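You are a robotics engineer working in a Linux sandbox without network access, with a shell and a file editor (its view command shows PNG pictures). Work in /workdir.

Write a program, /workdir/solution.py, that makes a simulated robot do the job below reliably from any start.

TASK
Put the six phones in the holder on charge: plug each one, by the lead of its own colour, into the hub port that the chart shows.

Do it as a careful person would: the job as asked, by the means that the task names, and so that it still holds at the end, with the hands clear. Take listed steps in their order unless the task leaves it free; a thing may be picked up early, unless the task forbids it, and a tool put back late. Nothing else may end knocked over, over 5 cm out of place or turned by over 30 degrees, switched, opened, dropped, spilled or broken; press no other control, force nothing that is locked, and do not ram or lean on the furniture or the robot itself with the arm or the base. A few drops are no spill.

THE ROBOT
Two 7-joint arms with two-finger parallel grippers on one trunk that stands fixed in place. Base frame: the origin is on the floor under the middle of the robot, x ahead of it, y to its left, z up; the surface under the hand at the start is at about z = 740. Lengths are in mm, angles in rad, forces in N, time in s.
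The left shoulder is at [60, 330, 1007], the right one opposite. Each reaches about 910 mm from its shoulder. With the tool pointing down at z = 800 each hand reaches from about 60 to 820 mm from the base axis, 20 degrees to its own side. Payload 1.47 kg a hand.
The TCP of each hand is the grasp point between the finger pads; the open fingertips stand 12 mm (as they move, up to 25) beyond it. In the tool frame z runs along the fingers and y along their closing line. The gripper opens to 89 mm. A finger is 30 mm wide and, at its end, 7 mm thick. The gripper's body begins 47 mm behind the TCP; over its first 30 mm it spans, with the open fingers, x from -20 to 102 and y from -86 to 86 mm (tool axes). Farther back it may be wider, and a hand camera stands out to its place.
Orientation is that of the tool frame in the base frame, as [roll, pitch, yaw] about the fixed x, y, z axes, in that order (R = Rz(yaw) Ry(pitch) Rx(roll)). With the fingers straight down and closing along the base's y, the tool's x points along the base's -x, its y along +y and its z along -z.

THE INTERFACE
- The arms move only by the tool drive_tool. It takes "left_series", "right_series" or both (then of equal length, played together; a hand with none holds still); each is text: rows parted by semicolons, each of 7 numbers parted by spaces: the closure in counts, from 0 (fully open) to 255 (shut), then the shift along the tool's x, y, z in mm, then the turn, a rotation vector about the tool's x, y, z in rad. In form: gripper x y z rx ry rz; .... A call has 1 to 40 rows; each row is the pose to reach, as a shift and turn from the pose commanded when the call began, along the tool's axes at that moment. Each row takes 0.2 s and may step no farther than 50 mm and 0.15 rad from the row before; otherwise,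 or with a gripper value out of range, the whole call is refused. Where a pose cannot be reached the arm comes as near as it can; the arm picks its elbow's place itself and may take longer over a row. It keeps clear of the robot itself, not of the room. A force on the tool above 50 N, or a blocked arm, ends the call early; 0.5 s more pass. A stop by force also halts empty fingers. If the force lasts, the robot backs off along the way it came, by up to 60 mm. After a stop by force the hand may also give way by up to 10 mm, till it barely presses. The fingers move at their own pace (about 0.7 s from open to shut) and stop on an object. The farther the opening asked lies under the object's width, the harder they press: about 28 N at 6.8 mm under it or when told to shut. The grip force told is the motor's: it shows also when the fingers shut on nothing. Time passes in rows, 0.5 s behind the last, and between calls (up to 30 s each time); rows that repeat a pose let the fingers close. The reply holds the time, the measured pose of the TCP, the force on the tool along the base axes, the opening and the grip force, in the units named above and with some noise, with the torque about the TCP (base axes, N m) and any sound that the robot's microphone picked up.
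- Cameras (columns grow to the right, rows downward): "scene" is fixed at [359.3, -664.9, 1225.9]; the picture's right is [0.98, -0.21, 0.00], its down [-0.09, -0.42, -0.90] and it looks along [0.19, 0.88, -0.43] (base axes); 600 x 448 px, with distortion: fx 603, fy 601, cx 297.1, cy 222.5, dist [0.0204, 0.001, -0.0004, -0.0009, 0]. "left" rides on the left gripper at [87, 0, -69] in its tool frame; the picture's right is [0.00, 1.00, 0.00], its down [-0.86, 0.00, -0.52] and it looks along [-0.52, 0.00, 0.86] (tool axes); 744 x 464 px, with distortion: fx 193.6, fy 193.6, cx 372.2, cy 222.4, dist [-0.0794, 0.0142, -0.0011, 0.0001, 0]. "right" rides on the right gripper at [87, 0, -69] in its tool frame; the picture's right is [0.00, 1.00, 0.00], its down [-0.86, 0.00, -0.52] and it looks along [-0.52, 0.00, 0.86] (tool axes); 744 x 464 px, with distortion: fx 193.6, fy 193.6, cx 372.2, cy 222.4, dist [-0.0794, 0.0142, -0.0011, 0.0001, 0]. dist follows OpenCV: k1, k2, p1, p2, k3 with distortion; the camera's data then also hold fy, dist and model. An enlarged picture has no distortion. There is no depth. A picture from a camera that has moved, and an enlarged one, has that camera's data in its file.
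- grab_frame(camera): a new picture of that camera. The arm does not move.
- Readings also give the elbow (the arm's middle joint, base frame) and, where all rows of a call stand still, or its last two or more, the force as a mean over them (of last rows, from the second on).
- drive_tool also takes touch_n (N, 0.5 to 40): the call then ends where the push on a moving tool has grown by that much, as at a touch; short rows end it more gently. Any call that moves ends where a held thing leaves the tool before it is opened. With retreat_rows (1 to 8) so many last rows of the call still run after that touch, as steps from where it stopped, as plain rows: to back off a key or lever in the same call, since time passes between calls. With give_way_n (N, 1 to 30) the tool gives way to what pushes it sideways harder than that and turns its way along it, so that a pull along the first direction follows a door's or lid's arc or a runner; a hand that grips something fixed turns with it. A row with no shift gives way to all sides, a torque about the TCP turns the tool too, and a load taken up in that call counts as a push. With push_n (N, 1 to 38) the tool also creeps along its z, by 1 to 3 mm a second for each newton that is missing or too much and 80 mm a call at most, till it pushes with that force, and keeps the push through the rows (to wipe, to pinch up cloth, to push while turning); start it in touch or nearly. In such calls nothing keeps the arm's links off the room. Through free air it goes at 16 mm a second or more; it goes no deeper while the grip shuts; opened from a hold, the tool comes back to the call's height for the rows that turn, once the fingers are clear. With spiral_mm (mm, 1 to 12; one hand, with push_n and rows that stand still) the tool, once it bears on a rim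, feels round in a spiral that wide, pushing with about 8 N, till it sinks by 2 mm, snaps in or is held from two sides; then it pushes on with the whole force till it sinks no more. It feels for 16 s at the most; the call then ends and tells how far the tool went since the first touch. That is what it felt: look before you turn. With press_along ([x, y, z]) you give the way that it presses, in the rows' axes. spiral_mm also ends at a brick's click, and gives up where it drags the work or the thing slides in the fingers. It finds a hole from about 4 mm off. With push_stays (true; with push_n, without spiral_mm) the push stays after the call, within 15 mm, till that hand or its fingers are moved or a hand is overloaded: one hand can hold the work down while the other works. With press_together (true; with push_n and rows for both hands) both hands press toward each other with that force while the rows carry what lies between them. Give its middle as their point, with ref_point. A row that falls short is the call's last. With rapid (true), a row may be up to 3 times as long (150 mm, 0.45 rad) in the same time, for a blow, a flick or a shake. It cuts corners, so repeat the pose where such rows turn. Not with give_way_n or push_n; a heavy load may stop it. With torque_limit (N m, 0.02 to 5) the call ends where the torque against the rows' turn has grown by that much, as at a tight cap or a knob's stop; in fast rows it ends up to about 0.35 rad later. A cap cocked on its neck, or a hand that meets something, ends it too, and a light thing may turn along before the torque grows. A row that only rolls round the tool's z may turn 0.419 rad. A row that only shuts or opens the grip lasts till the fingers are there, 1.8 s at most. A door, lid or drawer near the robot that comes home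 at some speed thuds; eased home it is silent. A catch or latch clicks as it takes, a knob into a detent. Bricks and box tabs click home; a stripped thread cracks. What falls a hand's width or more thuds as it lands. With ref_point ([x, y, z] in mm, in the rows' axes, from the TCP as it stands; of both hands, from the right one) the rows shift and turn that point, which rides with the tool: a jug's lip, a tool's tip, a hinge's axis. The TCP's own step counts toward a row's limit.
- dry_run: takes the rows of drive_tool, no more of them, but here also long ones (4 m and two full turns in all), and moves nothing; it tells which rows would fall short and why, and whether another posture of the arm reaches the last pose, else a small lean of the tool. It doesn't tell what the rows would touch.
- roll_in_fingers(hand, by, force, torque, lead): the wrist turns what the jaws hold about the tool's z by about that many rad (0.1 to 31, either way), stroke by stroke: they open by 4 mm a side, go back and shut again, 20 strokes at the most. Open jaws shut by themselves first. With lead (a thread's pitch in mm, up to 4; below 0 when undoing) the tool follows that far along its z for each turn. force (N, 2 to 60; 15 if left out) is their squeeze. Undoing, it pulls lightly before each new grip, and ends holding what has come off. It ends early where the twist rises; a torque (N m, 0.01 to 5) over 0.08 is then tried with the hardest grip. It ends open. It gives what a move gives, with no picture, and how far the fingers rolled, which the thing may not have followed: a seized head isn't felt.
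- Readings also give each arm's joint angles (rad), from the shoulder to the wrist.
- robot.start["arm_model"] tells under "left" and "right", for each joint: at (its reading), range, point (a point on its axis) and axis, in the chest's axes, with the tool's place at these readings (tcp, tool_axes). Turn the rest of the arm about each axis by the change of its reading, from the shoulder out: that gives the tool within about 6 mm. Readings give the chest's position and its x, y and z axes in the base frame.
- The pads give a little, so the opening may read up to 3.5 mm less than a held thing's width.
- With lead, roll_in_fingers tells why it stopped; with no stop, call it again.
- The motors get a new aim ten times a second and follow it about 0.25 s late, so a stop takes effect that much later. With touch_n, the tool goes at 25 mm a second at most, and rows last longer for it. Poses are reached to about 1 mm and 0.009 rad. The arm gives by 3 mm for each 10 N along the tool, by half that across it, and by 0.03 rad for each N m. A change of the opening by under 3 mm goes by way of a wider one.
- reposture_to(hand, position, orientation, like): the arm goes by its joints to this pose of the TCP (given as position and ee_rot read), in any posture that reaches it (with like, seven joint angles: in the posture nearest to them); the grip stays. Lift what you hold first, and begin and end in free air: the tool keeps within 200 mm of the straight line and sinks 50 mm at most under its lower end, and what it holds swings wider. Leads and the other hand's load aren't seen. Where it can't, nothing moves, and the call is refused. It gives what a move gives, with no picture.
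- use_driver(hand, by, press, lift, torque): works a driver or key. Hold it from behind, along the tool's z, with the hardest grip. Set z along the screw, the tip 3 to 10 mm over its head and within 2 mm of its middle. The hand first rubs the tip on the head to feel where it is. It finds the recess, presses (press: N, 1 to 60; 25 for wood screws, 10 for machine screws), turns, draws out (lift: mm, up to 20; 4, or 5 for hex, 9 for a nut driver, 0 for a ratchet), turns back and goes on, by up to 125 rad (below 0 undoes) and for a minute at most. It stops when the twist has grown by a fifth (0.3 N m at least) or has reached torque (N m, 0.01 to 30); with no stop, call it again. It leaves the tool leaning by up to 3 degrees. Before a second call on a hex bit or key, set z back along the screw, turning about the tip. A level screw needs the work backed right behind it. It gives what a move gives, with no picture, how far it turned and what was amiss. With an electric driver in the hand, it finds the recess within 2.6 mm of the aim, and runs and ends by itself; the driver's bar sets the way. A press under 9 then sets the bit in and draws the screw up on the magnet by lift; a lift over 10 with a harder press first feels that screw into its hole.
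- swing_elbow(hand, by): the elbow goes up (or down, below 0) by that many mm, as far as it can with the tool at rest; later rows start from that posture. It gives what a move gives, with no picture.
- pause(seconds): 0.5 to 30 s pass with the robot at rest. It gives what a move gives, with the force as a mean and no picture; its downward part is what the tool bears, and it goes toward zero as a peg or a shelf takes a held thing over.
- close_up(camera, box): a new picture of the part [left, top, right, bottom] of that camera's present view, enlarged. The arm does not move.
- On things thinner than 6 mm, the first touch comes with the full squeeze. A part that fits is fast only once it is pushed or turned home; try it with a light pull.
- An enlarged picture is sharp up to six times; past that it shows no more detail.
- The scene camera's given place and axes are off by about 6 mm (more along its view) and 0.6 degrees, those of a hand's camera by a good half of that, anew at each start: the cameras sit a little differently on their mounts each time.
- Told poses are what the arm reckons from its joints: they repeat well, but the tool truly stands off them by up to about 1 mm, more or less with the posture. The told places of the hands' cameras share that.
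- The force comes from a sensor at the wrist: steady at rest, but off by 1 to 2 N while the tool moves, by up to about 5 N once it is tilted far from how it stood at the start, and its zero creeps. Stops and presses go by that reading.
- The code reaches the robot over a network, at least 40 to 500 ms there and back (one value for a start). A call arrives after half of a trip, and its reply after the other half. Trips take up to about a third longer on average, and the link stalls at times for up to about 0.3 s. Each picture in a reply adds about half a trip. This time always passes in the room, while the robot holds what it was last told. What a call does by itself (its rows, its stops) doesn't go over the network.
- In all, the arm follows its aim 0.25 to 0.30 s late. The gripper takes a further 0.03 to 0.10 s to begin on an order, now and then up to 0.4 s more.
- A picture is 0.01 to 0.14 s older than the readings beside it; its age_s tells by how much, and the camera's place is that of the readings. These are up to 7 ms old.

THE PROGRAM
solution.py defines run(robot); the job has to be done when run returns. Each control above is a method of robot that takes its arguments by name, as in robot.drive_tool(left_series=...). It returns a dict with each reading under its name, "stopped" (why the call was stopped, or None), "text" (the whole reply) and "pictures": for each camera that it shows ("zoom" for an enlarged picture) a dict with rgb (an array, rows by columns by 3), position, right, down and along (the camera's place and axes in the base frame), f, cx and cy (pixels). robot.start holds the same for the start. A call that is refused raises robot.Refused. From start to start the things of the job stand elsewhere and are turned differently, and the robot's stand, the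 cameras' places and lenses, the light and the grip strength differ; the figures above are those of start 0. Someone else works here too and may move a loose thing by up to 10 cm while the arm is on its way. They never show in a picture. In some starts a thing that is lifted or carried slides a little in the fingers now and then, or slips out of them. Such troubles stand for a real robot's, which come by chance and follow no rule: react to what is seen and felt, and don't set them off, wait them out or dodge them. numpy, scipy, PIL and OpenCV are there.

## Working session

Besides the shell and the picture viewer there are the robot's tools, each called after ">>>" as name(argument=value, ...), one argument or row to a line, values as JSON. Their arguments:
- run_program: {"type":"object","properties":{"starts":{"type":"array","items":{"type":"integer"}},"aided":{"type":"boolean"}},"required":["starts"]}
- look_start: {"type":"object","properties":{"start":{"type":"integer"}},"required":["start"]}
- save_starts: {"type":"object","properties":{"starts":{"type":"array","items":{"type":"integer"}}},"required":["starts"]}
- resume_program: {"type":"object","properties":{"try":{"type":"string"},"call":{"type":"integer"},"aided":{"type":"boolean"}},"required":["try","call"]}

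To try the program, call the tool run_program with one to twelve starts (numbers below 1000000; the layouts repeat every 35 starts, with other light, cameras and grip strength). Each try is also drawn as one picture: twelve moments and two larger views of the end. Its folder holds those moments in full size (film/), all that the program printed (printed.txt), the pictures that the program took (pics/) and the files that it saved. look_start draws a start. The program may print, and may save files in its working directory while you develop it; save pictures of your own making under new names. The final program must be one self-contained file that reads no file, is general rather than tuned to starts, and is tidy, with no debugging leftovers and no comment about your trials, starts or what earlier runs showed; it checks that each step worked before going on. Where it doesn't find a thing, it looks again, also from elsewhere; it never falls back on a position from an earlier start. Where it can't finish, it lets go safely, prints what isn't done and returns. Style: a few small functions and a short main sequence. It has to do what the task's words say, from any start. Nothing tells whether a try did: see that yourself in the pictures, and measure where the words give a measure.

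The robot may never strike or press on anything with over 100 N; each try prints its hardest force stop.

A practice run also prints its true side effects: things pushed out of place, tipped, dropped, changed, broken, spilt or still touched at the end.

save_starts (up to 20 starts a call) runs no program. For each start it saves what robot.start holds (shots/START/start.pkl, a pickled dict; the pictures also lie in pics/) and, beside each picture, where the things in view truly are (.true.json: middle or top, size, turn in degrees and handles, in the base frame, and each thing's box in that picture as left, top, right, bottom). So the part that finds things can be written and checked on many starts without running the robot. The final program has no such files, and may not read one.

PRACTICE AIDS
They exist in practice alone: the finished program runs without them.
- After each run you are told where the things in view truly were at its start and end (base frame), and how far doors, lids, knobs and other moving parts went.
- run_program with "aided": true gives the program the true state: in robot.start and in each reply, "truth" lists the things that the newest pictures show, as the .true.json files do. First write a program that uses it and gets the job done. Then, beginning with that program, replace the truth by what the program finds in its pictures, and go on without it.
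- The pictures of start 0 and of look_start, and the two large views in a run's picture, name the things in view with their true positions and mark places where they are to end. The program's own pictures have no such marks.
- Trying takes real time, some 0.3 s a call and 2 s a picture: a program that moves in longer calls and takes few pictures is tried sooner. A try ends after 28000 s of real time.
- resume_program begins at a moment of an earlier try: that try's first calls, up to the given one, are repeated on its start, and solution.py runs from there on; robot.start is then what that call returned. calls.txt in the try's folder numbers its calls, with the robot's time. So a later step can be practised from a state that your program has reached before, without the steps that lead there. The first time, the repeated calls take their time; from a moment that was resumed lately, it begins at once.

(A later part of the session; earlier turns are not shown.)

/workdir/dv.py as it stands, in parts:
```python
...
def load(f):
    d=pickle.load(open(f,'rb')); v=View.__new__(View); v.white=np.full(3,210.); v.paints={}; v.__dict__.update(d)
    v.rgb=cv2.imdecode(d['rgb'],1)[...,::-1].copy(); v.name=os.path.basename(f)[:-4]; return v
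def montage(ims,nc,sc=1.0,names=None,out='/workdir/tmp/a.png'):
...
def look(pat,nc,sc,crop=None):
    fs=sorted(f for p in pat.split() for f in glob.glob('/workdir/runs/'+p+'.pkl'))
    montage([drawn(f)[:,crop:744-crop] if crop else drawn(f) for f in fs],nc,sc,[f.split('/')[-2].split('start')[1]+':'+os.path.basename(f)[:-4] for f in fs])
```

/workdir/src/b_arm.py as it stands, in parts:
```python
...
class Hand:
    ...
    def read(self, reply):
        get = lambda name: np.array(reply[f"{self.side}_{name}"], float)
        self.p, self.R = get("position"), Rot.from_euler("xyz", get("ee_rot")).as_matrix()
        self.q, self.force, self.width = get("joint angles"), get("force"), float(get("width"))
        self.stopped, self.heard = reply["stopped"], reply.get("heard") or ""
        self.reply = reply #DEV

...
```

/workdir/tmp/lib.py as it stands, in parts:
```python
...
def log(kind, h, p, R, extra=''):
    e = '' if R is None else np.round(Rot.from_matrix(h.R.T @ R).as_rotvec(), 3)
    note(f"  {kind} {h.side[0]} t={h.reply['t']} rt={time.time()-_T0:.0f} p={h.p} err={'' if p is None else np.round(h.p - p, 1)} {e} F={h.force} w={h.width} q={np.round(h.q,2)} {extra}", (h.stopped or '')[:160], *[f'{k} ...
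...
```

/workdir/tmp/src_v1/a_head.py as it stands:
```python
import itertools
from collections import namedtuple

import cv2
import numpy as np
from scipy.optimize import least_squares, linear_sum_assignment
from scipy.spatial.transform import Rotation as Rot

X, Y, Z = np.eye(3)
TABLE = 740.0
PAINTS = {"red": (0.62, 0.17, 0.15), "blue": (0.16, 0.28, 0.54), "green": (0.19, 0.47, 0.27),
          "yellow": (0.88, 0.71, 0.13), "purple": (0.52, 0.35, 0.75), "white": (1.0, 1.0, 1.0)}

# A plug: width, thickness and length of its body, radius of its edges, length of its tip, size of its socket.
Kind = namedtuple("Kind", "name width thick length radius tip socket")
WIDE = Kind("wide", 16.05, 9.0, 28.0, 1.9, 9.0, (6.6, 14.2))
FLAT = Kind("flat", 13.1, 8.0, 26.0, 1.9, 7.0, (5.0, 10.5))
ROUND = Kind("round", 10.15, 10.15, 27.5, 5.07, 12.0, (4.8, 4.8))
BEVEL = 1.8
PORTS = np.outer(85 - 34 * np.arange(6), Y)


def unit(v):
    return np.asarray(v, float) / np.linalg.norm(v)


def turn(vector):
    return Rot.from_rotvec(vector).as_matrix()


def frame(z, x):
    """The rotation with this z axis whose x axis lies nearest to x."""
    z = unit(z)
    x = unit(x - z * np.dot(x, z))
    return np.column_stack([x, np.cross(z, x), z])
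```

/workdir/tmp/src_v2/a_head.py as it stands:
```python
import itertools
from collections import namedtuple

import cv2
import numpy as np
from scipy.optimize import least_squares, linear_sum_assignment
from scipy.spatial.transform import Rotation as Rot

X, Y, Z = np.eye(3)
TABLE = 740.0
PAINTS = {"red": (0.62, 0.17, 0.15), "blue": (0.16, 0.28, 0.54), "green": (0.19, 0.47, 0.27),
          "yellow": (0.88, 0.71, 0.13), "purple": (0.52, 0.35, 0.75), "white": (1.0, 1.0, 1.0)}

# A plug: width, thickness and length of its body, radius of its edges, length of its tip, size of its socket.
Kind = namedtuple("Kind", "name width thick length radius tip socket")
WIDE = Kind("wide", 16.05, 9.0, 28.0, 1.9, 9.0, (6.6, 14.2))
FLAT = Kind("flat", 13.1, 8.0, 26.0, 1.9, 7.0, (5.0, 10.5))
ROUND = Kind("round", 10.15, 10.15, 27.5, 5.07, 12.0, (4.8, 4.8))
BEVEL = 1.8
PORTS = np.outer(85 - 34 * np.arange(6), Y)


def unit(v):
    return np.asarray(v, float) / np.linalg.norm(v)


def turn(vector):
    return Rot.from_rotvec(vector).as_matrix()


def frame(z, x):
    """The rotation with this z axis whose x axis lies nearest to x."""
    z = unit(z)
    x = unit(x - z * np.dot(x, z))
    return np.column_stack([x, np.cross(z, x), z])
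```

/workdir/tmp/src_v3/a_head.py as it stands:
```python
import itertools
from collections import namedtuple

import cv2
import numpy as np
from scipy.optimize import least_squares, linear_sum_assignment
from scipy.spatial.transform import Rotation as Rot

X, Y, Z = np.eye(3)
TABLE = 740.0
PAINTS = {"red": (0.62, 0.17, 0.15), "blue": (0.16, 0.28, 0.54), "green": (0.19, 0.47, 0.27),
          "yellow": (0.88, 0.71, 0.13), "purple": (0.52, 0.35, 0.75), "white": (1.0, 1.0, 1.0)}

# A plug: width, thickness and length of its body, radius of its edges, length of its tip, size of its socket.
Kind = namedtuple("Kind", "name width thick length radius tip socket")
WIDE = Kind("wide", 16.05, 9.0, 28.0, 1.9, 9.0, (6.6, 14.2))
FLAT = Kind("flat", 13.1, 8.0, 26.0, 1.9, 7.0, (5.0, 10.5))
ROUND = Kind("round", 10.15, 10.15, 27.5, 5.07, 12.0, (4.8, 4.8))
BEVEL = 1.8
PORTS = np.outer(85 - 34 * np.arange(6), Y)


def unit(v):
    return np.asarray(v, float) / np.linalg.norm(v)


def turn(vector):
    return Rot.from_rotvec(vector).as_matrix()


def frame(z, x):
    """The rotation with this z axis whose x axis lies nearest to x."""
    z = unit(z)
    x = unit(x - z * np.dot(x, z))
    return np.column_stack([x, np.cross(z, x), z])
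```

View /workdir/runs/018_start9/film.png

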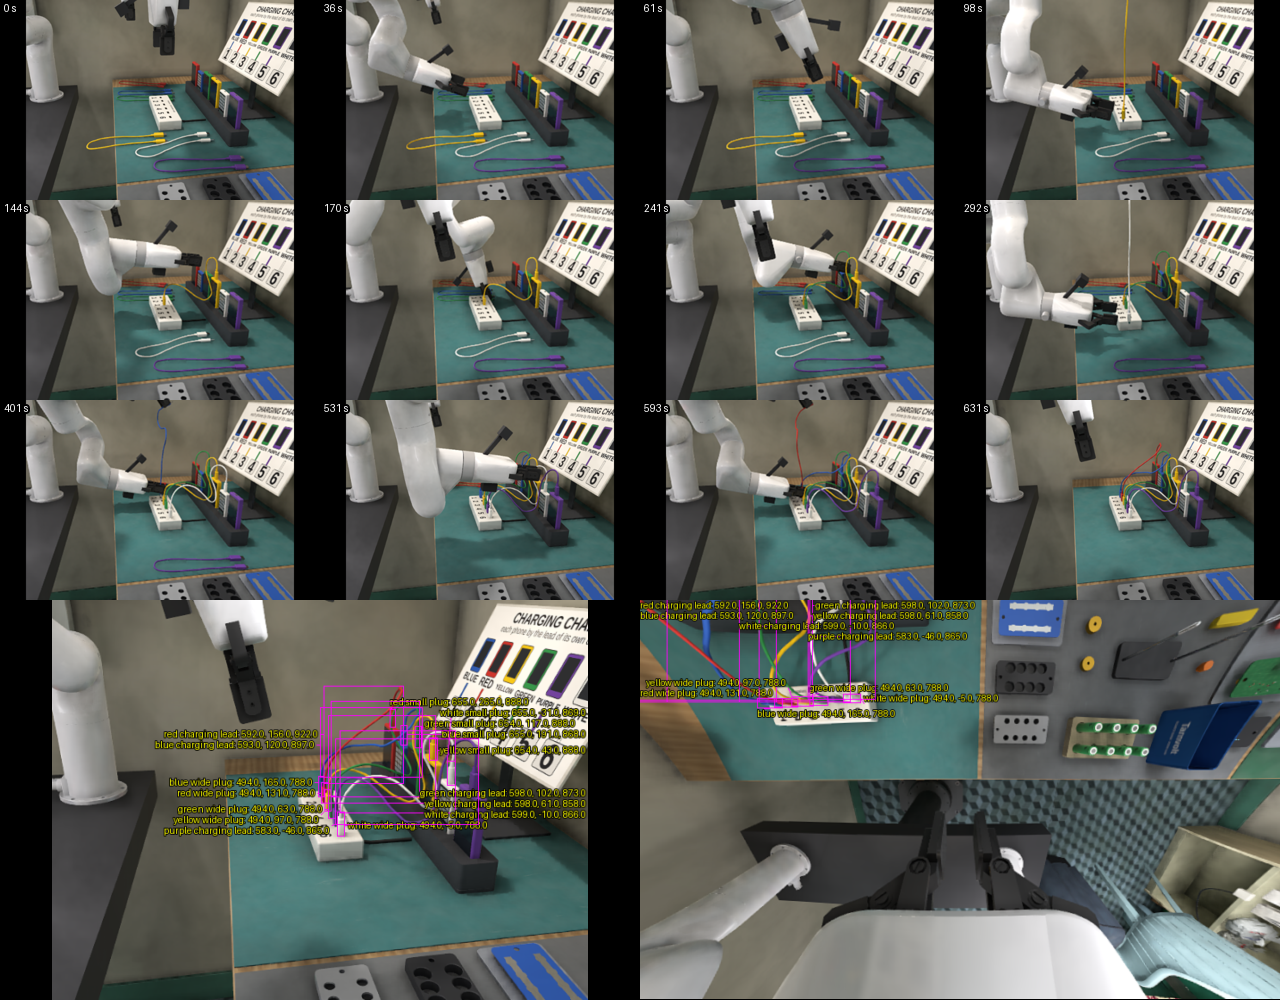

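```bash
cd /workdir && export PYTHONPATH=$PYTHONPATH:/workdir:/workdir/tmp && cp -r src tmp/src_v4a && ls runs/018_start0 | grep -E "socket|held" | tr '\n' ' '; ls runs/018_start26 | grep -E "socket_red" | tr '\n' ' '; ls runs/018_start1 | grep -E "socket_yel" | tr '\n' ' '; cat > tmp/v.py <<'E'
from dv import *
look(sys.argv[1],int(sys.argv[2]),float(sys.argv[3]),int(sys.argv[4]) if len(sys.argv)>4 else None)
E
```

```text
006_held_yellow.pkl 007_socket_yellow.pkl 009_held_yellow.pkl 010_socket_yellow.pkl 018_held_green.pkl 019_socket_green.pkl 021_held_green.pkl 022_socket_green.pkl 030_held_white.pkl 031_socket_white.pkl 036_held_white.pkl 037_socket_white.pkl 038_held_white.pkl 039_socket_white.pkl 041_held_white.pkl 042_socket_white.pkl 043_held_white.pkl 044_socket_white.pkl 046_held_white.pkl 047_socket_white.pkl 048_held_white.pkl 049_socket_white.pkl 051_held_white.pkl 052_socket_white.pkl 053_held_white.pkl 054_socket_white.pkl 069_held_blue.pkl 070_socket_blue.pkl 073_held_blue.pkl 074_socket_blue.pkl 082_held_purple.pkl 083_socket_purple.pkl 085_held_purple.pkl 086_socket_purple.pkl 088_held_purple.pkl 089_socket_purple.pkl 090_held_purple.pkl 091_socket_purple.pkl 094_held_purple.pkl 095_socket_purple.pkl 113_held_red.pkl 114_socket_red.pkl 117_held_red.pkl 118_socket_red.pkl 080_socket_red.pkl 083_socket_red.pkl 085_socket_red.pkl 088_socket_red.pkl 090_socket_red.pkl 093_socket_red.pkl 095_socket_red.pkl 098_socket_red.pkl 100_socket_red.pkl 007_socket_yellow.pkl 009_socket_yellow.pkl 012_socket_yellow.pkl 
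```

```bash
cd /workdir && export PYTHONPATH=$PYTHONPATH:/workdir:/workdir/tmp && python3 tmp/v.py "018_start0/03[6-9]_[hs][eo]* 018_start0/08[2-5]_[hs][eo]* 018_start26/083_so* 018_start1/00[79]_so*" 4 0.75 150
```

```text
(no output)
```

View /workdir/tmp/a.png

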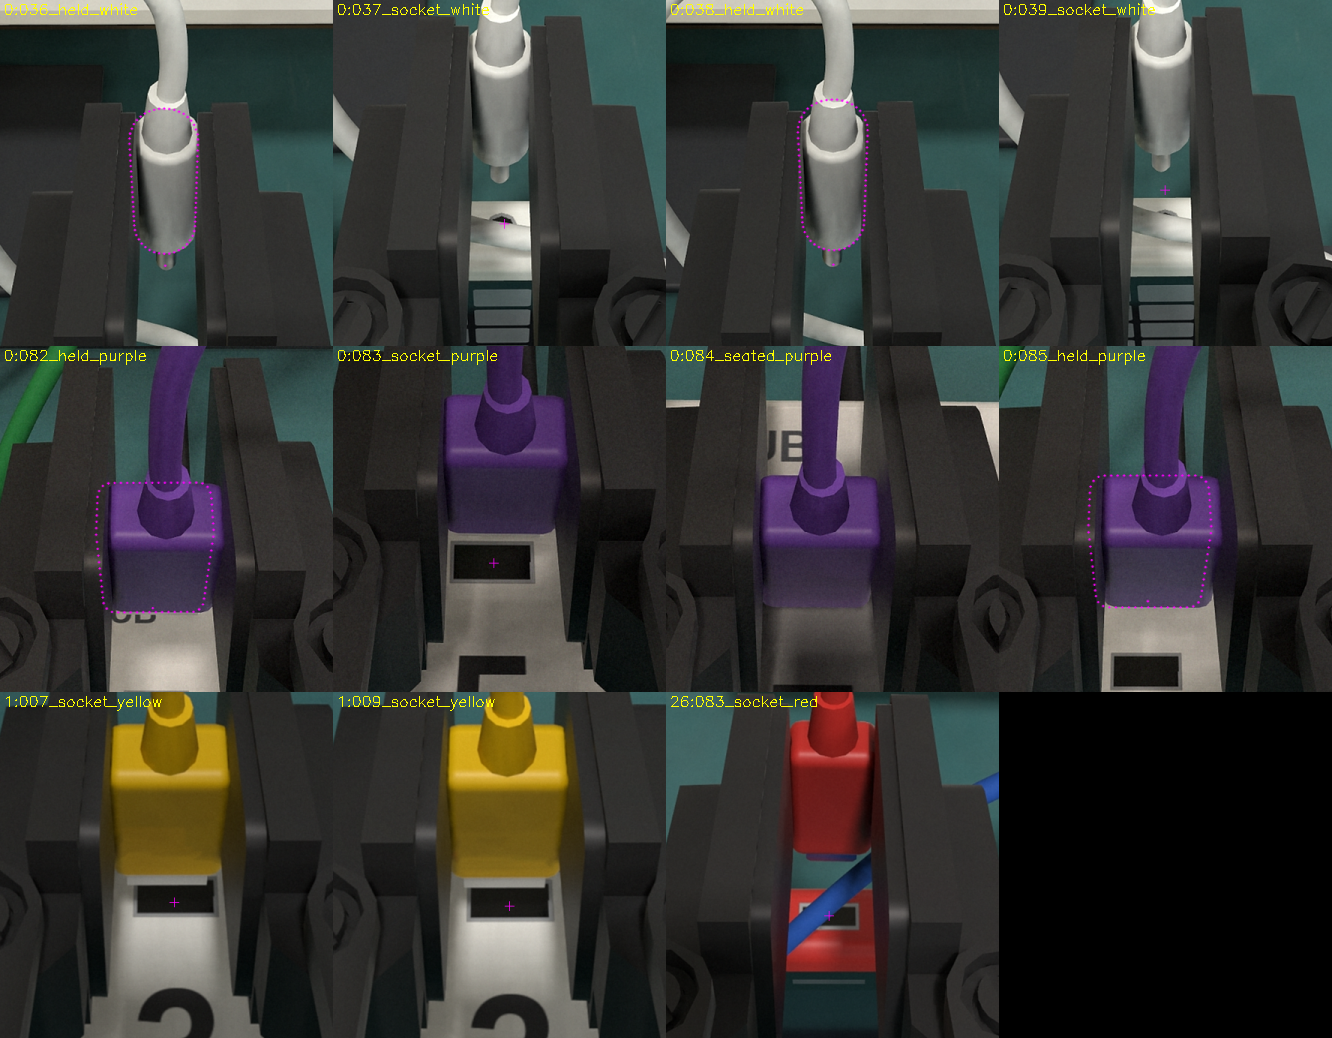

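```bash
cd /workdir && export PYTHONPATH=$PYTHONPATH:/workdir:/workdir/tmp && cat > tmp/sc.py <<'E'
"""scene dumps: python3 tmp/sc.py 018_start9 nc scale [from to step]"""
from dv import *
fs=sorted(glob.glob(f'/workdir/runs/{sys.argv[1]}/*_scene.pkl')); a=[int(x) for x in sys.argv[4:]]
if a: fs=[f for f in fs if a[0]<=int(os.path.basename(f)[:3])<=a[1]][::a[2] if len(a)>2 else 1]
montage([load(f).rgb[40:400,130:560] for f in fs],int(sys.argv[2]),float(sys.argv[3]),[os.path.basename(f)[:3] for f in fs]); print(len(fs))
E
python3 tmp/sc.py 018_start9 4 0.8; ls runs/018_start9 | grep -v pkl; ls runs/018_start9/pics | wc -l
```

```text
6
calls.txt
film
film.png
log.txt
pics
printed.txt
solution.py
172
```

View /workdir/tmp/a.png

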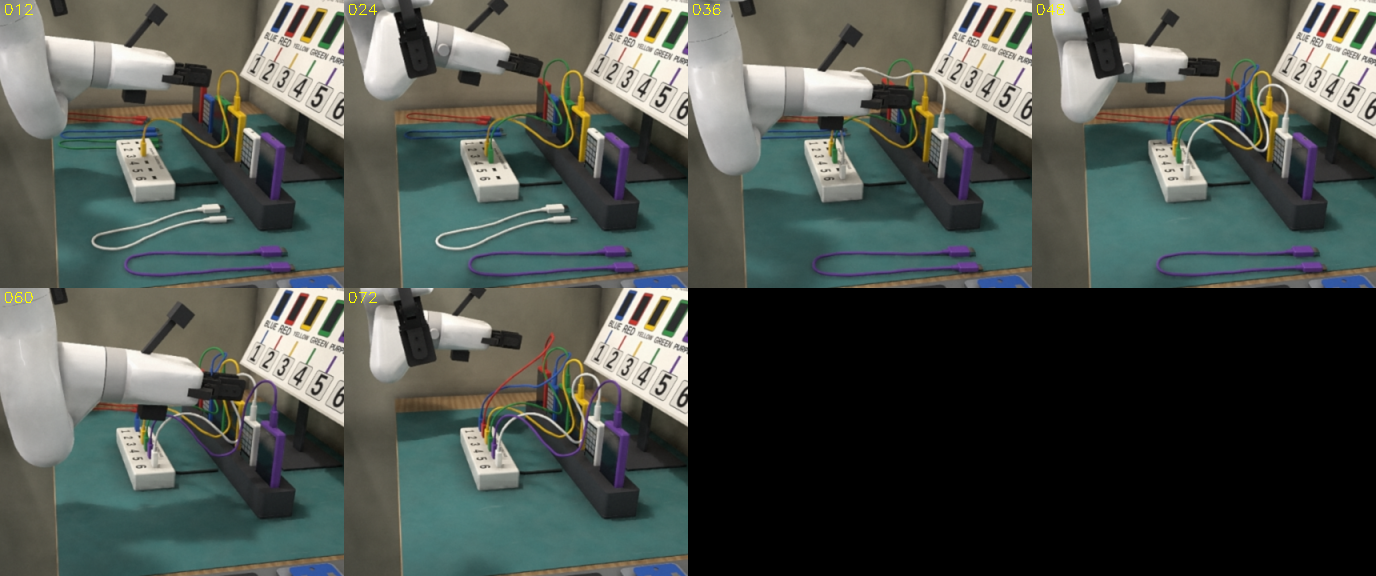

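```bash
cd /workdir && export PYTHONPATH=$PYTHONPATH:/workdir:/workdir/tmp && cat > lg.py <<'E'
"""compact log: python3 lg.py 018_start14 from_call [nsections]"""
import sys,re
L=open(f'/workdir/runs/{sys.argv[1]}/log.txt').read().split('===== ')
i=next(i for i,p in enumerate(L) if re.match(rf'.* call {sys.argv[2]}\n',p))
for p in L[i:i+int(sys.argv[3]) if len(sys.argv)>3 else i+1]:
    for l in p.split('\n'):
        if l.startswith('REFUSED'): l='REFUSED'
        l=re.sub(r' rt=\d+','',l); l=re.sub(r'err=(\[.*?\])? (\[.*?\])? F',lambda m:('err='+m[1]+' ' if m[1] and max(abs(float(x)) for x in m[1][1:-1].split())>2 else '')+'F',l)
        if 'q' not in sys.argv: l=re.sub(r' q=\[.*?\]( \[.*?\])?','',l)
        l=re.sub(r"'press_along': \[.*?\]",'',l); l=re.sub(r'\[ +','[',l); l=re.sub(' +',' ',l).replace(' {}','')
        if l.strip(): print(l[:200])
E
python3 lg.py 018_start14 249 | head -12; python3 lg.py 018_start26 314 | head -12; grep -c . runs/018_start14/log.txt; grep -n "=====" runs/018_start14/log.txt | sed -n 4,16p | tr '\n' ';'; ls runs/018_start14/*_scene.pkl runs/018_start26/*_scene.pkl | sed 's/.*start//' | tr '\n' ' '
```

```text
white fetch 0 407.3 call 249
HEARD pop
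 repo l t=409.9 p=[400.5 209.2 978.5] F=[0.2 -0.3 -0.3] w=18.8 heard: pop
 repo l t=411.8 p=[327.7 298.8 1006.6] F=[0.2 0. 0.3] w=19.2 
 repo l t=413.8 p=[255. 371. 1034.8] F=[0.5 -0.1 0.5] w=19.2 
 move r t=414.8 p=[255.1 -208.7 1035.1] F=[-1.1 0. -0.6] w=29.5 
 repo r t=416.6 p=[384. -78. 946.1] F=[-1.2 1.2 -0.3] w=29.5 
search 40 160 ['white round [421.2 -164.8 744.8] yaw=16 dip=-0 roll=-0 s=0.72', 'white wide [410. -131.1 743.2] yaw=17 dip=-0 roll=-6 s=0.70']
 repo r t=420.8 p=[401.6 -117.4 907.3] F=[-0.4 0.5 -0.2] w=29.5 
 repo r t=422.5 p=[409.6 -153.3 894.4] F=[-0.4 0.4 0. ] w=29.5 
 repo r t=423.7 p=[399.1 -171.7 916.3] F=[-0.6 0.6 -0.4] w=29.5 
grip Grip(back=0, way=1, lean=0.21, roll=0)
purple fetch 0 493.9 call 314
 repo l t=496.8 p=[522.8 300.6 951.4] F=[-0.2 1.6 1.4] w=15.6 
HEARD pop
 repo l t=499.3 p=[407.1 392.4 1010.1] F=[0.2 0.5 0.6] w=15.6 heard: pop
 repo l t=500.6 p=[354.3 419. 1034.9] F=[0.2 0.2 0.1] w=15.6 
 move r t=501.8 p=[353.6 -160.9 1035.2] F=[-0.8 0.4 0. ] w=29.6 
 repo r t=503.6 p=[482.9 -32. 945.9] F=[-1.2 0.4 -0.2] w=29.6 
search 40 160 ['purple wide [527.6 -164.3 744.1] yaw=-20 dip=-1 roll=-0 s=0.84', 'purple flat [523.1 -193.8 744. ] yaw=-26 dip=0 roll=-0 s=0.81']
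 repo r t=510.2 p=[502. -183.4 917.1] F=[-0.9 0.2 0. ] w=29.6 
grip Grip(back=0, way=1, lean=0.21, roll=0)
 move r t=511.8 p=[503.1 -183.4 811. ] F=[-0.6 0.3 -0.2] w=29.6 
close purple flat [523.5 -192.9 744.6] yaw=-27 dip=1 roll=0 s=0.81 moved [0.4 1. 0.6] 
625
84:===== yellow plug_in 0 122.1 call 77;114:===== green fetch 0 173.9 call 102;128:===== green fetch 1 191.6 call 114;149:===== green fetch 2 225.4 call 132;191:===== green fetch 3 289.4 call 170;211:===== green hand_over 3 314.4 call 187;239:===== green plug_in 3 361.6 call 216;255:===== green plug_in 3 381.8 call 230;276:===== white fetch 0 407.3 call 249;297:===== white hand_over 0 432.9 call 265;320:===== white plug_in 0 469.3 call 285;335:===== white plug_in 0 489.5 call 297;367:===== white fetch 1 552.4 call 325;14/015_scene.pkl 14/018_scene.pkl 14/021_scene.pkl 14/025_scene.pkl 14/028_scene.pkl 14/035_scene.pkl 14/039_scene.pkl 14/043_scene.pkl 14/057_scene.pkl 14/060_scene.pkl 14/064_scene.pkl 14/076_scene.pkl 14/088_scene.pkl 14/100_scene.pkl 26/012_scene.pkl 26/015_scene.pkl 26/020_scene.pkl 26/024_scene.pkl 26/035_scene.pkl 26/047_scene.pkl 26/061_scene.pkl 26/073_scene.pkl 26/086_scene.pkl 26/091_scene.pkl 26/096_scene.pkl 26/101_scene.pkl 
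```

```bash
cd /workdir && export PYTHONPATH=$PYTHONPATH:/workdir:/workdir/tmp && cat > tmp/sc2.py <<'E'
from dv import *
fs=[f'/workdir/runs/{a}_scene.pkl' for a in sys.argv[3:]]
montage([load(f).rgb[20:380,130:560] for f in fs],int(sys.argv[1]),float(sys.argv[2]),sys.argv[3:])
E
python3 tmp/sc2.py 3 1.0 018_start14/043 018_start14/057 018_start26/061 018_start26/073 018_start0/040 018_start26/086; python3 lg.py 018_start14 230 | cut -c1-110
```

```text
green plug_in 3 381.8 call 230
 move r t=383.1 p=[324.8 61.3 914. ] F=[-1.9 0.4 -0.9] w=21.5 
 repo r t=385.6 p=[290.7 -79.4 977.5] F=[-0.9 0.4 -0.9] w=21.5 
 repo r t=387.3 p=[268.1 -172.2 1016.4] F=[-0.5 0.5 -0.4] w=21.5 
 repo r t=388.6 p=[255.1 -209.1 1035. ] F=[-0.7 0.2 -0.1] w=21.5 
 repo l t=390.9 p=[448.2 168.7 1059.9] F=[0.3 -0.8 0.5] w=13.2 
 repo l t=392.9 p=[478.4 144.3 1011. ] F=[0.2 -0.4 0.2] w=13.2 
 repo l t=394.8 p=[503.1 117.3 961.6] F=[0.5 -0.7 0.3] w=13.2 
 move l t=395.8 p=[532.7 118.3 961.8] F=[0.1 -0.6 0.1] w=13.2 
held 0.53 moved [-0.8 0. -0.2] -0.01 TRUE [555.0, 118.0, 955.0] yaw -91.0 tilt 1 z [934.0, 976.0] err [1.2 0.3
 move l t=397.4 p=[532.5 116.9 918.1] F=[0. -0.4 0.2] w=13.2 
socket [0. -0.2 0. ] 1.0 
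 move l t=398.4 p=[532.4 117.1 907.4] F=[0.3 -0.6 0.4] w=13.2 
 move l t=399.2 p=[532.7 117.7 904.3] F=[0.1 -0.6 0. ] w=13.2 
 move l t=402.9 p=[532.7 116.9 893.1] F=[0. 0.5 1. ] w=12.8 {'push_n': 18, , 'spiral_mm': 4} stopped in row 3 
 press 18 snap [[-1.2, -0.2, -6.3]] it sank and bears again, or is held from two sides; the comm
SEAT the green lead's plug for the phone 9.5 snap [[-1.2, -0.2, -6.3]] it sank and bears again, or is held fro
TRUE [556.0, 117.0, 888.0] yaw -90.0 tilt 3 z [867.0, 909.0] err [-559.2 -117. -863.5]
 move l t=404.4 p=[532.7 117. 893.1] F=[0.3 -0.5 0.2] w=19.2 
 move l t=405.7 p=[533.5 117.5 909. ] F=[0.4 -0.5 0.2] w=19.2 
 move l t=407.3 p=[473.8 117. 939.6] F=[0.8 -0.5 -0.3] w=19.2 
```

View /workdir/tmp/a.png

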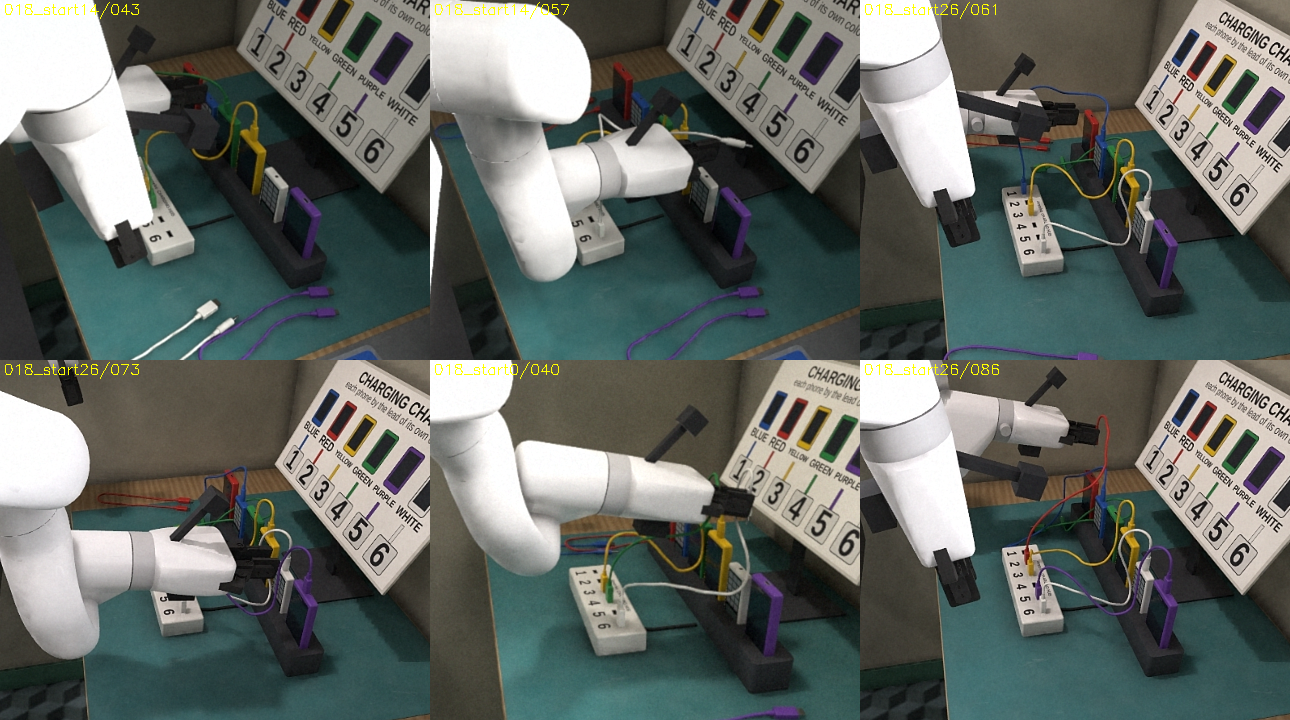

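```bash
cd /workdir && export PYTHONPATH=$PYTHONPATH:/workdir:/workdir/tmp && grep -h "^ports" runs/018_start*/log.txt | cut -c1-130; for s in 3 14 26; do echo "-- $s"; grep -h "^close" runs/018_start$s/log.txt | sed 's/moved.*TRUE/TRUE/' | cut -c7-170; done; python3 lg.py 018_start3 168 | tail -9; python3 tmp/v.py "018_start3/*close* 018_start14/*close_green* 018_start1/*close_white*" 5 0.6 150
```

```text
ports 18 [ -2.22   2.51   3.22  -0.     0.     0.01 544.31 129.32 773.68  -0.01] rms 0.08550378196205481
ports 18 [  0.96  -3.15  -1.68   0.     0.     0.   545.15 129.84 774.3    0.  ] rms 0.06546589069674524
ports 18 [ -1.48   4.35   6.3   -0.01  -0.    -0.   545.55  28.95 773.84   0.  ] rms 0.08500192425467748
ports 18 [ -4.03  -0.5   -7.72   0.     0.     0.   543.94  30.61 774.62   0.  ] rms 0.06514448334658633
ports 18 [  0.39  -1.13   3.73   0.     0.    -0.01 395.38  80.32 774.57   0.01] rms 0.09545128800460706
ports 18 [  0.4    0.8    5.7    0.    -0.    -0.   395.31  81.12 774.6   -0.  ] rms 0.07037864155087507
ports 18 [  0.86   2.12   0.58  -0.     0.01  -0.   493.64 129.52 775.15  -0.  ] rms 0.06466763093150063
ports 18 [  2.92   2.16  -7.48   0.    -0.     0.   493.84 129.06 774.95   0.  ] rms 0.06294252630262928
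ports 18 [  0.81   3.39   4.78  -0.     0.     0.01 543.41  30.9  774.86  -0.  ] rms 0.06476125560335644
ports 18 [ -2.16  -0.49  -4.07   0.     0.01   0.   543.23  29.58 775.29   0.  ] rms 0.06730605629445019
ports 18 [  2.67   1.52  -2.99   0.    -0.     0.01 493.88  80.84 775.51  -0.01] rms 0.10031444375872745
ports 18 [  0.28  -1.46  -6.4    0.    -0.     0.01 493.18  80.98 775.35   0.  ] rms 0.06475785156250424
-- 3
yellow flat [641.4 -62.7 744.7] yaw=-2 dip=0 roll=-0 s=0.81 TRUE [628.0, -62.0, 744.0] yaw -92.0 tilt 90 z [740.0, 748.0] err [-0.5 -0.3  0.7]
green flat [569.5 180.  745. ] yaw=17 dip=1 roll=0 s=0.83 TRUE [557.0, 175.0, 744.0] yaw -73.0 tilt 90 z [740.0, 748.0] err [-0.8  0.8  1.3]
white round [ 614.8 -224.3  746.3] yaw=5 dip=-1 roll=1 s=0.77 TRUE [604.0, -225.0, 745.0] yaw -85.0 tilt 90 z [740.0, 750.0] err [-1.6 -0.5  1. ]
white round [ 615.4 -223.9  745.9] yaw=7 dip=-2 roll=1 s=0.79 TRUE [605.0, -225.0, 745.0] yaw -83.0 tilt 90 z [740.0, 750.0] err [-2.  -0.5  0.6]
white round [ 661.1 -227.9  745.7] yaw=37 dip=0 roll=-1 s=0.79 TRUE [652.0, -235.0, 746.0] yaw -52.0 tilt 87 z [739.0, 752.0] err [-0.9 -0.5 -0.2]
blue round [643.4 245.4 746.2] yaw=-13 dip=-1 roll=0 s=0.79 TRUE [632.0, 247.0, 745.0] yaw -103.0 tilt 90 z [740.0, 750.0] err [-0.8  1.2  1. ]
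purple flat [ 732.2 -253.   744. ] yaw=-11 dip=0 roll=1 s=0.83 moved [ 2.4 -0.4 -3. ] 
purple flat [ 734.9 -246.3  745.2] yaw=-8 dip=1 roll=-0 s=0.81 moved [-0.8  0.   2. ] 
red flat [526.3 320.8 745.1] yaw=18 dip=-0 roll=-1 s=0.66 TRUE [514.0, 316.0, 744.0] yaw -72.0 tilt 91 z [740.0, 748.0] err [-1.   0.5  1. ]
red flat [527.7 318.6 744.3] yaw=20 dip=1 roll=-0 s=0.67 TRUE [514.0, 313.0, 744.0] yaw -70.0 tilt 90 z [740.0, 748.0] err [0.6 0.8 0.6]
-- 14
yellow flat [501.9  19.6 744. ] yaw=18 dip=0 roll=-0 s=0.80 TRUE [488.0, 15.0, 744.0] yaw -71.0 tilt 90 z [740.0, 748.0] err [0.6 0.2 0.1]
green flat [495.9 150.5 743.7] yaw=13 dip=0 roll=1 s=0.18 TRUE [481.0, 147.0, 744.0] yaw -78.0 tilt 90 z [740.0, 748.0] err [ 1.2  0.3 -0.2]
green flat [496.2 150.4 743.8] yaw=13 dip=0 roll=-0 s=0.80 TRUE [481.0, 147.0, 744.0] yaw -78.0 tilt 90 z [740.0, 748.0] err [ 1.5  0.3 -0.1]
green wide [487.9 185.6 745. ] yaw=13 dip=1 roll=-0 s=0.84 TRUE [474.0, 182.0, 744.0] yaw -77.0 tilt 90 z [740.0, 749.0] err [0.2 0.5 1.2]
green flat [455.7 323.3 746.9] yaw=-125 dip=-2 roll=2 s=0.75 TRUE [464.0, 336.0, 748.0] yaw -35.0 tilt 92 z [742.0, 753.0] err [-0.2 -1.2 -1.5]
white round [ 421. -165.  746.] yaw=16 dip=-1 roll=-0 s=0.80 TRUE [410.0, -169.0, 745.0] yaw -73.0 tilt 90 z [740.0, 750.0] err [-0.9  0.5  0.7]
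white round [418.4 -99.9 743. ] yaw=-72 dip=8 roll=0 s=0.44 TRUE [413.0, -86.0, 750.0] yaw 37.0 tilt 69 z [735.0, 765.0] err [ 1.6 -2.1 -5.2]
blue round [439.7 340.9 745.1] yaw=-9 dip=1 roll=-1 s=0.76 TRUE [427.0, 342.0, 745.0] yaw -100.0 tilt 88 z [740.0, 751.0] err [0.4 0.9 0.3]
purple flat [ 562.5 -208.7  743.4] yaw=-19 dip=-0 roll=0 s=0.75 moved [ 4.  -2.2 -3.8] 
red flat [558.8 343.4 743.3] yaw=6 dip=1 roll=0 s=0.82 TRUE [544.0, 341.0, 744.0] yaw -84.0 tilt 90 z [740.0, 748.0] err [ 0.8  0.9 -0.5]
-- 26
yellow flat [611.2  34.8 744.9] yaw=-6 dip=0 roll=-0 s=0.82 TRUE [597.0, 37.0, 744.0] yaw -96.0 tilt 90 z [740.0, 748.0] err [ 0.3 -0.8  0.9]
green flat [579.7 238.4 744.7] yaw=-4 dip=0 roll=0 s=0.80 TRUE [566.0, 240.0, 744.0] yaw -94.0 tilt 90 z [740.0, 748.0] err [-0.3 -0.6  0.8]
white round [ 545.7 -108.5  745.9] yaw=-8 dip=-1 roll=-0 s=0.76 TRUE [534.0, -106.0, 745.0] yaw -98.0 tilt 90 z [740.0, 750.0] err [-0.7 -0.9  0.6]
blue round [487.3 336.8 746.1] yaw=-14 dip=-1 roll=-0 s=0.80 TRUE [477.0, 340.0, 745.0] yaw -104.0 tilt 90 z [740.0, 750.0] err [-1.8 -0.1  0.8]
purple flat [ 523.5 -192.9  744.6] yaw=-27 dip=1 roll=0 s=0.81 moved [0.4 1.  0.6] 
red flat [588.3 413.3 744.7] yaw=-23 dip=0 roll=0 s=0.82 TRUE [576.0, 419.0, 744.0] yaw -112.0 tilt 90 z [740.0, 748.0] err [-0.7 -0.3  0.8]
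 move r t=306.2 p=[591.8 -226.7 783.1] F=[1.1 0. 0.6] w=15.6 
 move r t=308.3 p=[591.2 -225.8 771.3] err=[-0.5 0.7 7.8] F=[0.6 0.1 1.7] w=15.6 {'touch_n': 3} stopped in row 7 (right hand): the force on the tool changed by as much as was asked; the commanded pose
 move r t=309.3 p=[591.6 -227.5 771.2] F=[0.8 -0.1 0.5] w=15.6 
touch 3.8
 move r t=310.7 p=[592.8 -226.6 775. ] F=[0.1 0. 5.8] w=0.0 
width 0.0
 move r t=311.9 p=[593.2 -228.7 793. ] err=[0.4 -2.1 -132. ] F=[1.4 0. 1.9] w=0.0 stopped in row 3 (right hand): the held thing left the tool; the commanded pose is now the measured one
SETBACK the fingers missed the plug
 move r t=313.6 p=[591.9 -227.7 912.1] err=[-1.3 1. -2.9] F=[0.9 -0.5 0.3] w=0.0 
```

View /workdir/tmp/a.png

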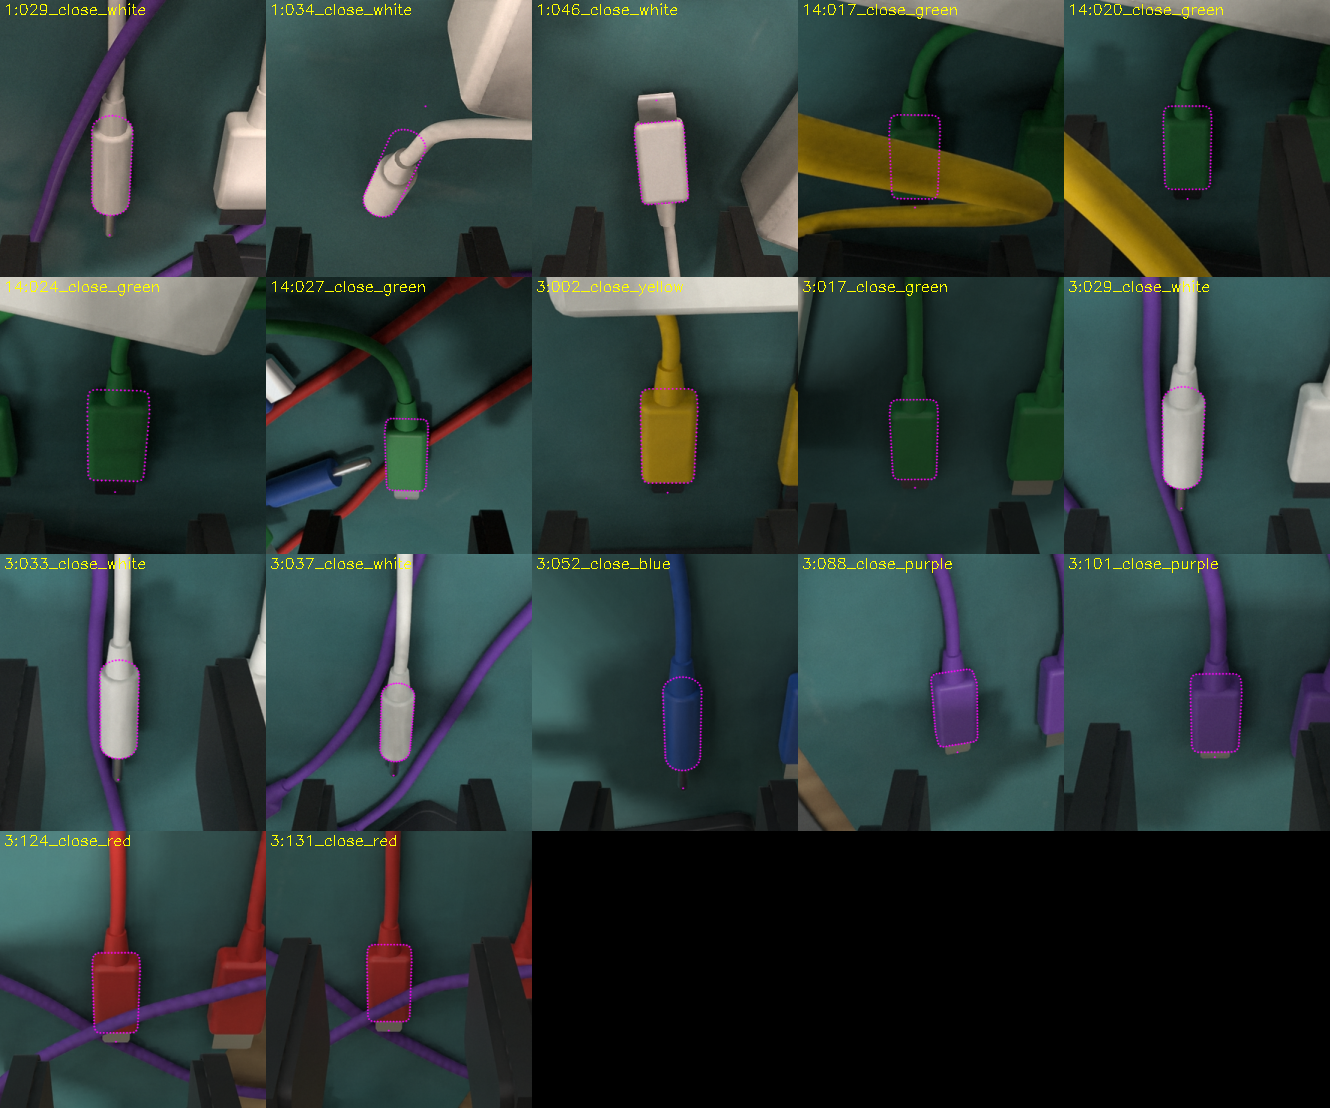

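```bash
cd /workdir && export PYTHONPATH=$PYTHONPATH:/workdir:/workdir/tmp && for s in 1 3 14; do echo "-- $s"; grep -hE "^held|^SEAT|^=====.*plug_in" runs/018_start$s/log.txt | grep -A2 -E "^held (0\.[0-4])" | grep -v "^--" | sed -E 's/\[\[/[/; s/it sank and bears.*//; s/TRUE \[.*\] yaw/yaw/; s/ +/ /g' | cut -c1-140 | grep -v ===== | head -14; done; ls runs/018_start{1,3,14} | grep -E "(held|seated)_(blue|purple|white|yellow)" | tr '\n' ' ' | sed 's/.pkl//g'
```

```text
-- 1
held 0.16 moved [-1.5 -0. -1.2] 0.0 yaw 88.0 tilt 2 z [915.0, 964.0] err [ 0.8 -2.3 2.6] | prior err [-0.4 -2.3 1.1]
SEAT the blue lead's plug for the phone 14.6 snap [0.3, 0.4, -7.7]] 
held 0.17 moved [-1. 0. -1.2] 0.01 | prior 
SEAT the purple lead's plug for the phone 58.2 [-13.5, -4.6, -55.2]] the arm was blocked (hand on something outside); the comman
-- 3
held 0.23 moved [ 0.1 0. -0.2] 0.01 yaw 90.0 tilt 1 z [831.0, 877.0] err [-0.4 0.1 1.2] | prior err [-0.5 0.1 1.3]
SEAT the white lead's plug for the hub 9.3 snap [-0.7, 0.0, -6.3]] 
held 0.18 moved [0.2 0. 0.4] -0.0 yaw 92.0 tilt 2 z [915.0, 964.0] err [-0.5 0.1 1.5] | prior err [-0.1 0.1 1.7]
SEAT the white lead's plug for the phone 19.6 snap [2.1, -0.2, -11.7]] 
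held 0.06 moved [0.7 0. 0.4] 0.0 yaw 96.0 tilt 1 z [915.0, 964.0] err [3.4 0.3 3.4] | prior 0] err [3.9 0.3 4.1]
SEAT the blue lead's plug for the phone 70.4 [-10.8, -2.9, -70.5]] 
held 0.42 moved [ 6.6 -0. 2. ] -0.01 yaw 52.0 tilt 6 z [901.0, 951.0] err [ 2.5 0.8 -6.9] | prior err [ 4.4 0.7 -0.2]
SEAT the blue lead's plug for the phone 74.7 [-9.4, -0.5, -58.9]] 
held 0.07 moved [-0.8 -0. -0.5] -0.0 yaw 56.0 tilt 9 z [921.0, 971.0] err [ 6.4 -0.4 -2.5] | prior err [ 5.8 -0.4 -3.3]
SEAT the blue lead's plug for the phone 78.4 [-10.1, -1.8, -59.2]] 
held 0.36 moved [6.2 0. 1.5] -0.01 yaw 56.0 tilt 12 z [907.0, 957.0] err [ 5.1 0.4 -13.8] | prior err [ 6.7 0.3 -7.7]
SEAT the blue lead's plug for the phone 78.4 [-10.7, -2.4, -55.5]] 
held 0.38 moved [ 2.2 -0. 2.8] -0.02 yaw 58.0 tilt 8 z [928.0, 978.0] err [ 5.4 0.8 -12.8] | prior [ 8. 0.8 -10.6]
SEAT the blue lead's plug for the phone 78.2 [-8.4, 5.8, -51.5]] 
-- 14
held 0.47 moved [-1.4 -0. -1.3] 0.0 yaw 91.0 tilt 0 z [933.0, 975.0] err [1. 0.3 1. ] | prior err [-0.3 0.3 -0.5]
SEAT the yellow lead's plug for the phone 1.0 [-0.4, 1.1, 0.0]] 
held 0.47 moved [-2. -0. -1.7] 0.0 yaw 93.0 tilt 1 z [927.0, 969.0] err [ 0.6 -0.2 0.8] | prior err [-1.1 -0.3 -1.2]
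SEAT the yellow lead's plug for the phone 9.2 snap [-2.0, 0.7, -7.0]] 
held 0.24 moved [-0.5 -0. -0.5] -0.0 yaw 90.0 tilt 2 z [831.0, 878.0] err [-0.4 0.7 1.5] | prior err [-0.9 0.7 1. ]
SEAT the white lead's plug for the hub 8.5 snap [-0.6, 0.0, -5.8]] 
held 0.18 moved [-1.7 -0. -1.2] -0.0 yaw 91.0 tilt 1 z [915.0, 964.0] err [ 1.2 -0.5 2.5] | prior err [-0. -0.5 0.7]
SEAT the white lead's plug for the phone 2.9 [-0.6, 0.2, -3.3]] 
held 0.35 moved [-6.5 -0. -1. ] -0.0 yaw 109.0 tilt 3 z [913.0, 963.0] err [0.1 0.4 3.8] | prior err [-1.1 0.3 -2.7]
SEAT the white lead's plug for the phone 16.9 [2.9, -3.7, -14.1]] 
held 0.26 moved [ 0.8 -0. -0. ] 0.03 yaw -42.0 tilt 12 z [917.0, 968.0] err [ 4.2 0.3 -3.4] | prior err [ 4.5 0.3 -2.6]
SEAT the white lead's plug for the phone 10.3 [-1.5, -1.1, -6.7]] 
held 0.25 moved [-1.2 0. -1.1] 0.0 yaw 94.0 tilt 1 z [916.0, 965.0] err [0.9 0.3 0.4] | prior err [-0.1 0.3 -0.8]
SEAT the blue lead's plug for the phone 16.8 snap [0.7, -0.1, -9.0]] 
006_held_yellow 008_held_yellow 010_seated_yellow 011_held_yellow 013_seated_yellow 053_held_blue 055_seated_blue 056_held_blue 058_seated_blue 065_held_purple 067_seated_purple 068_held_purple 006_held_yellow 008_seated_yellow 009_held_yellow 011_seated_yellow 012_held_yellow 014_seated_yellow 049_held_white 051_seated_white 052_held_white 054_seated_white 055_held_white 061_held_white 063_seated_white 070_held_blue 072_seated_blue 073_held_blue 075_seated_blue 082_held_purple 084_seated_purple 085_held_purple 087_seated_purple 009_held_yellow 011_seated_yellow 012_held_yellow 014_seated_yellow 043_held_white 045_seated_white 047_held_white 049_seated_white 056_held_blue 058_seated_blue 059_held_blue 061_seated_blue 062_held_blue 064_seated_blue 066_held_blue 068_seated_blue 069_held_blue 071_seated_blue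 073_held_blue 075_seated_blue 076_held_blue 078_seated_blue 080_held_blue 082_seated_blue 083_held_blue 085_seated_blue 111_held_purple 113_seated_purple 
```

```bash
cd /workdir && export PYTHONPATH=$PYTHONPATH:/workdir:/workdir/tmp && python3 tmp/v.py "018_start1/056_held* 018_start1/068_held* 018_start1/069_so* 018_start3/059_held* 018_start3/060_so* 018_start3/061_se* 018_start14/052_held* 018_start14/053_so* 018_start14/054_se* 018_start14/055_held* 018_start14/009_held* 018_start14/010_so*" 4 0.7 150; python3 lg.py 018_start1 353 | tail -12 | cut -c1-220
```

```text
 move r t=616.6 p=[680.3 -154.2 922. ] F=[2.1 1. 1.3] w=13.2 
socket [-0.2 0. 0. ] 1.0 
 move r t=618.7 p=[679.6 -153.6 909.4] F=[2. 1.1 1.2] w=13.2 
 move r t=620.4 p=[680.1 -155.3 908.3] F=[2.1 1.3 1.2] w=13.2 
 move r t=638.9 p=[667.4 -159.5 847.6] F=[1.7 0.9 1.8] w=13.2 {'push_n': 18, , 'spiral_mm': 4} stopped in row 3 (right hand): the arm was blocked (hand on something outside); the commanded pose is now
 press 18 [[-13.5, -4.6, -55.2]] the arm was blocked (hand on something outside); the comman
SEAT the purple lead's plug for the phone 58.2 [[-13.5, -4.6, -55.2]] the arm was blocked (hand on something outside); the comman
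 move r t=640.2 p=[667.5 -159.5 847.6] F=[2.2 1. 1.2] w=19.2 hardest press of base, trunk or arm so far: 41 N stops so far: 1
 move r t=641.1 p=[667.6 -159.5 851.8] F=[2.1 1. 0.9] w=19.2 hardest press of base, trunk or arm so far: 41 N stops so far: 1
 move r t=642.0 p=[667.7 -159.5 851.5] F=[2.2 1. 1.3] w=19.2 hardest press of base, trunk or arm so far: 41 N stops so far: 1
SETBACK a plug slipped out of the fingers
 move r t=644.6 p=[667.3 -159.7 914.6] F=[2.3 1. 0.9] w=0.0 hardest press of base, trunk or arm so far: 41 N stops so far: 1
```

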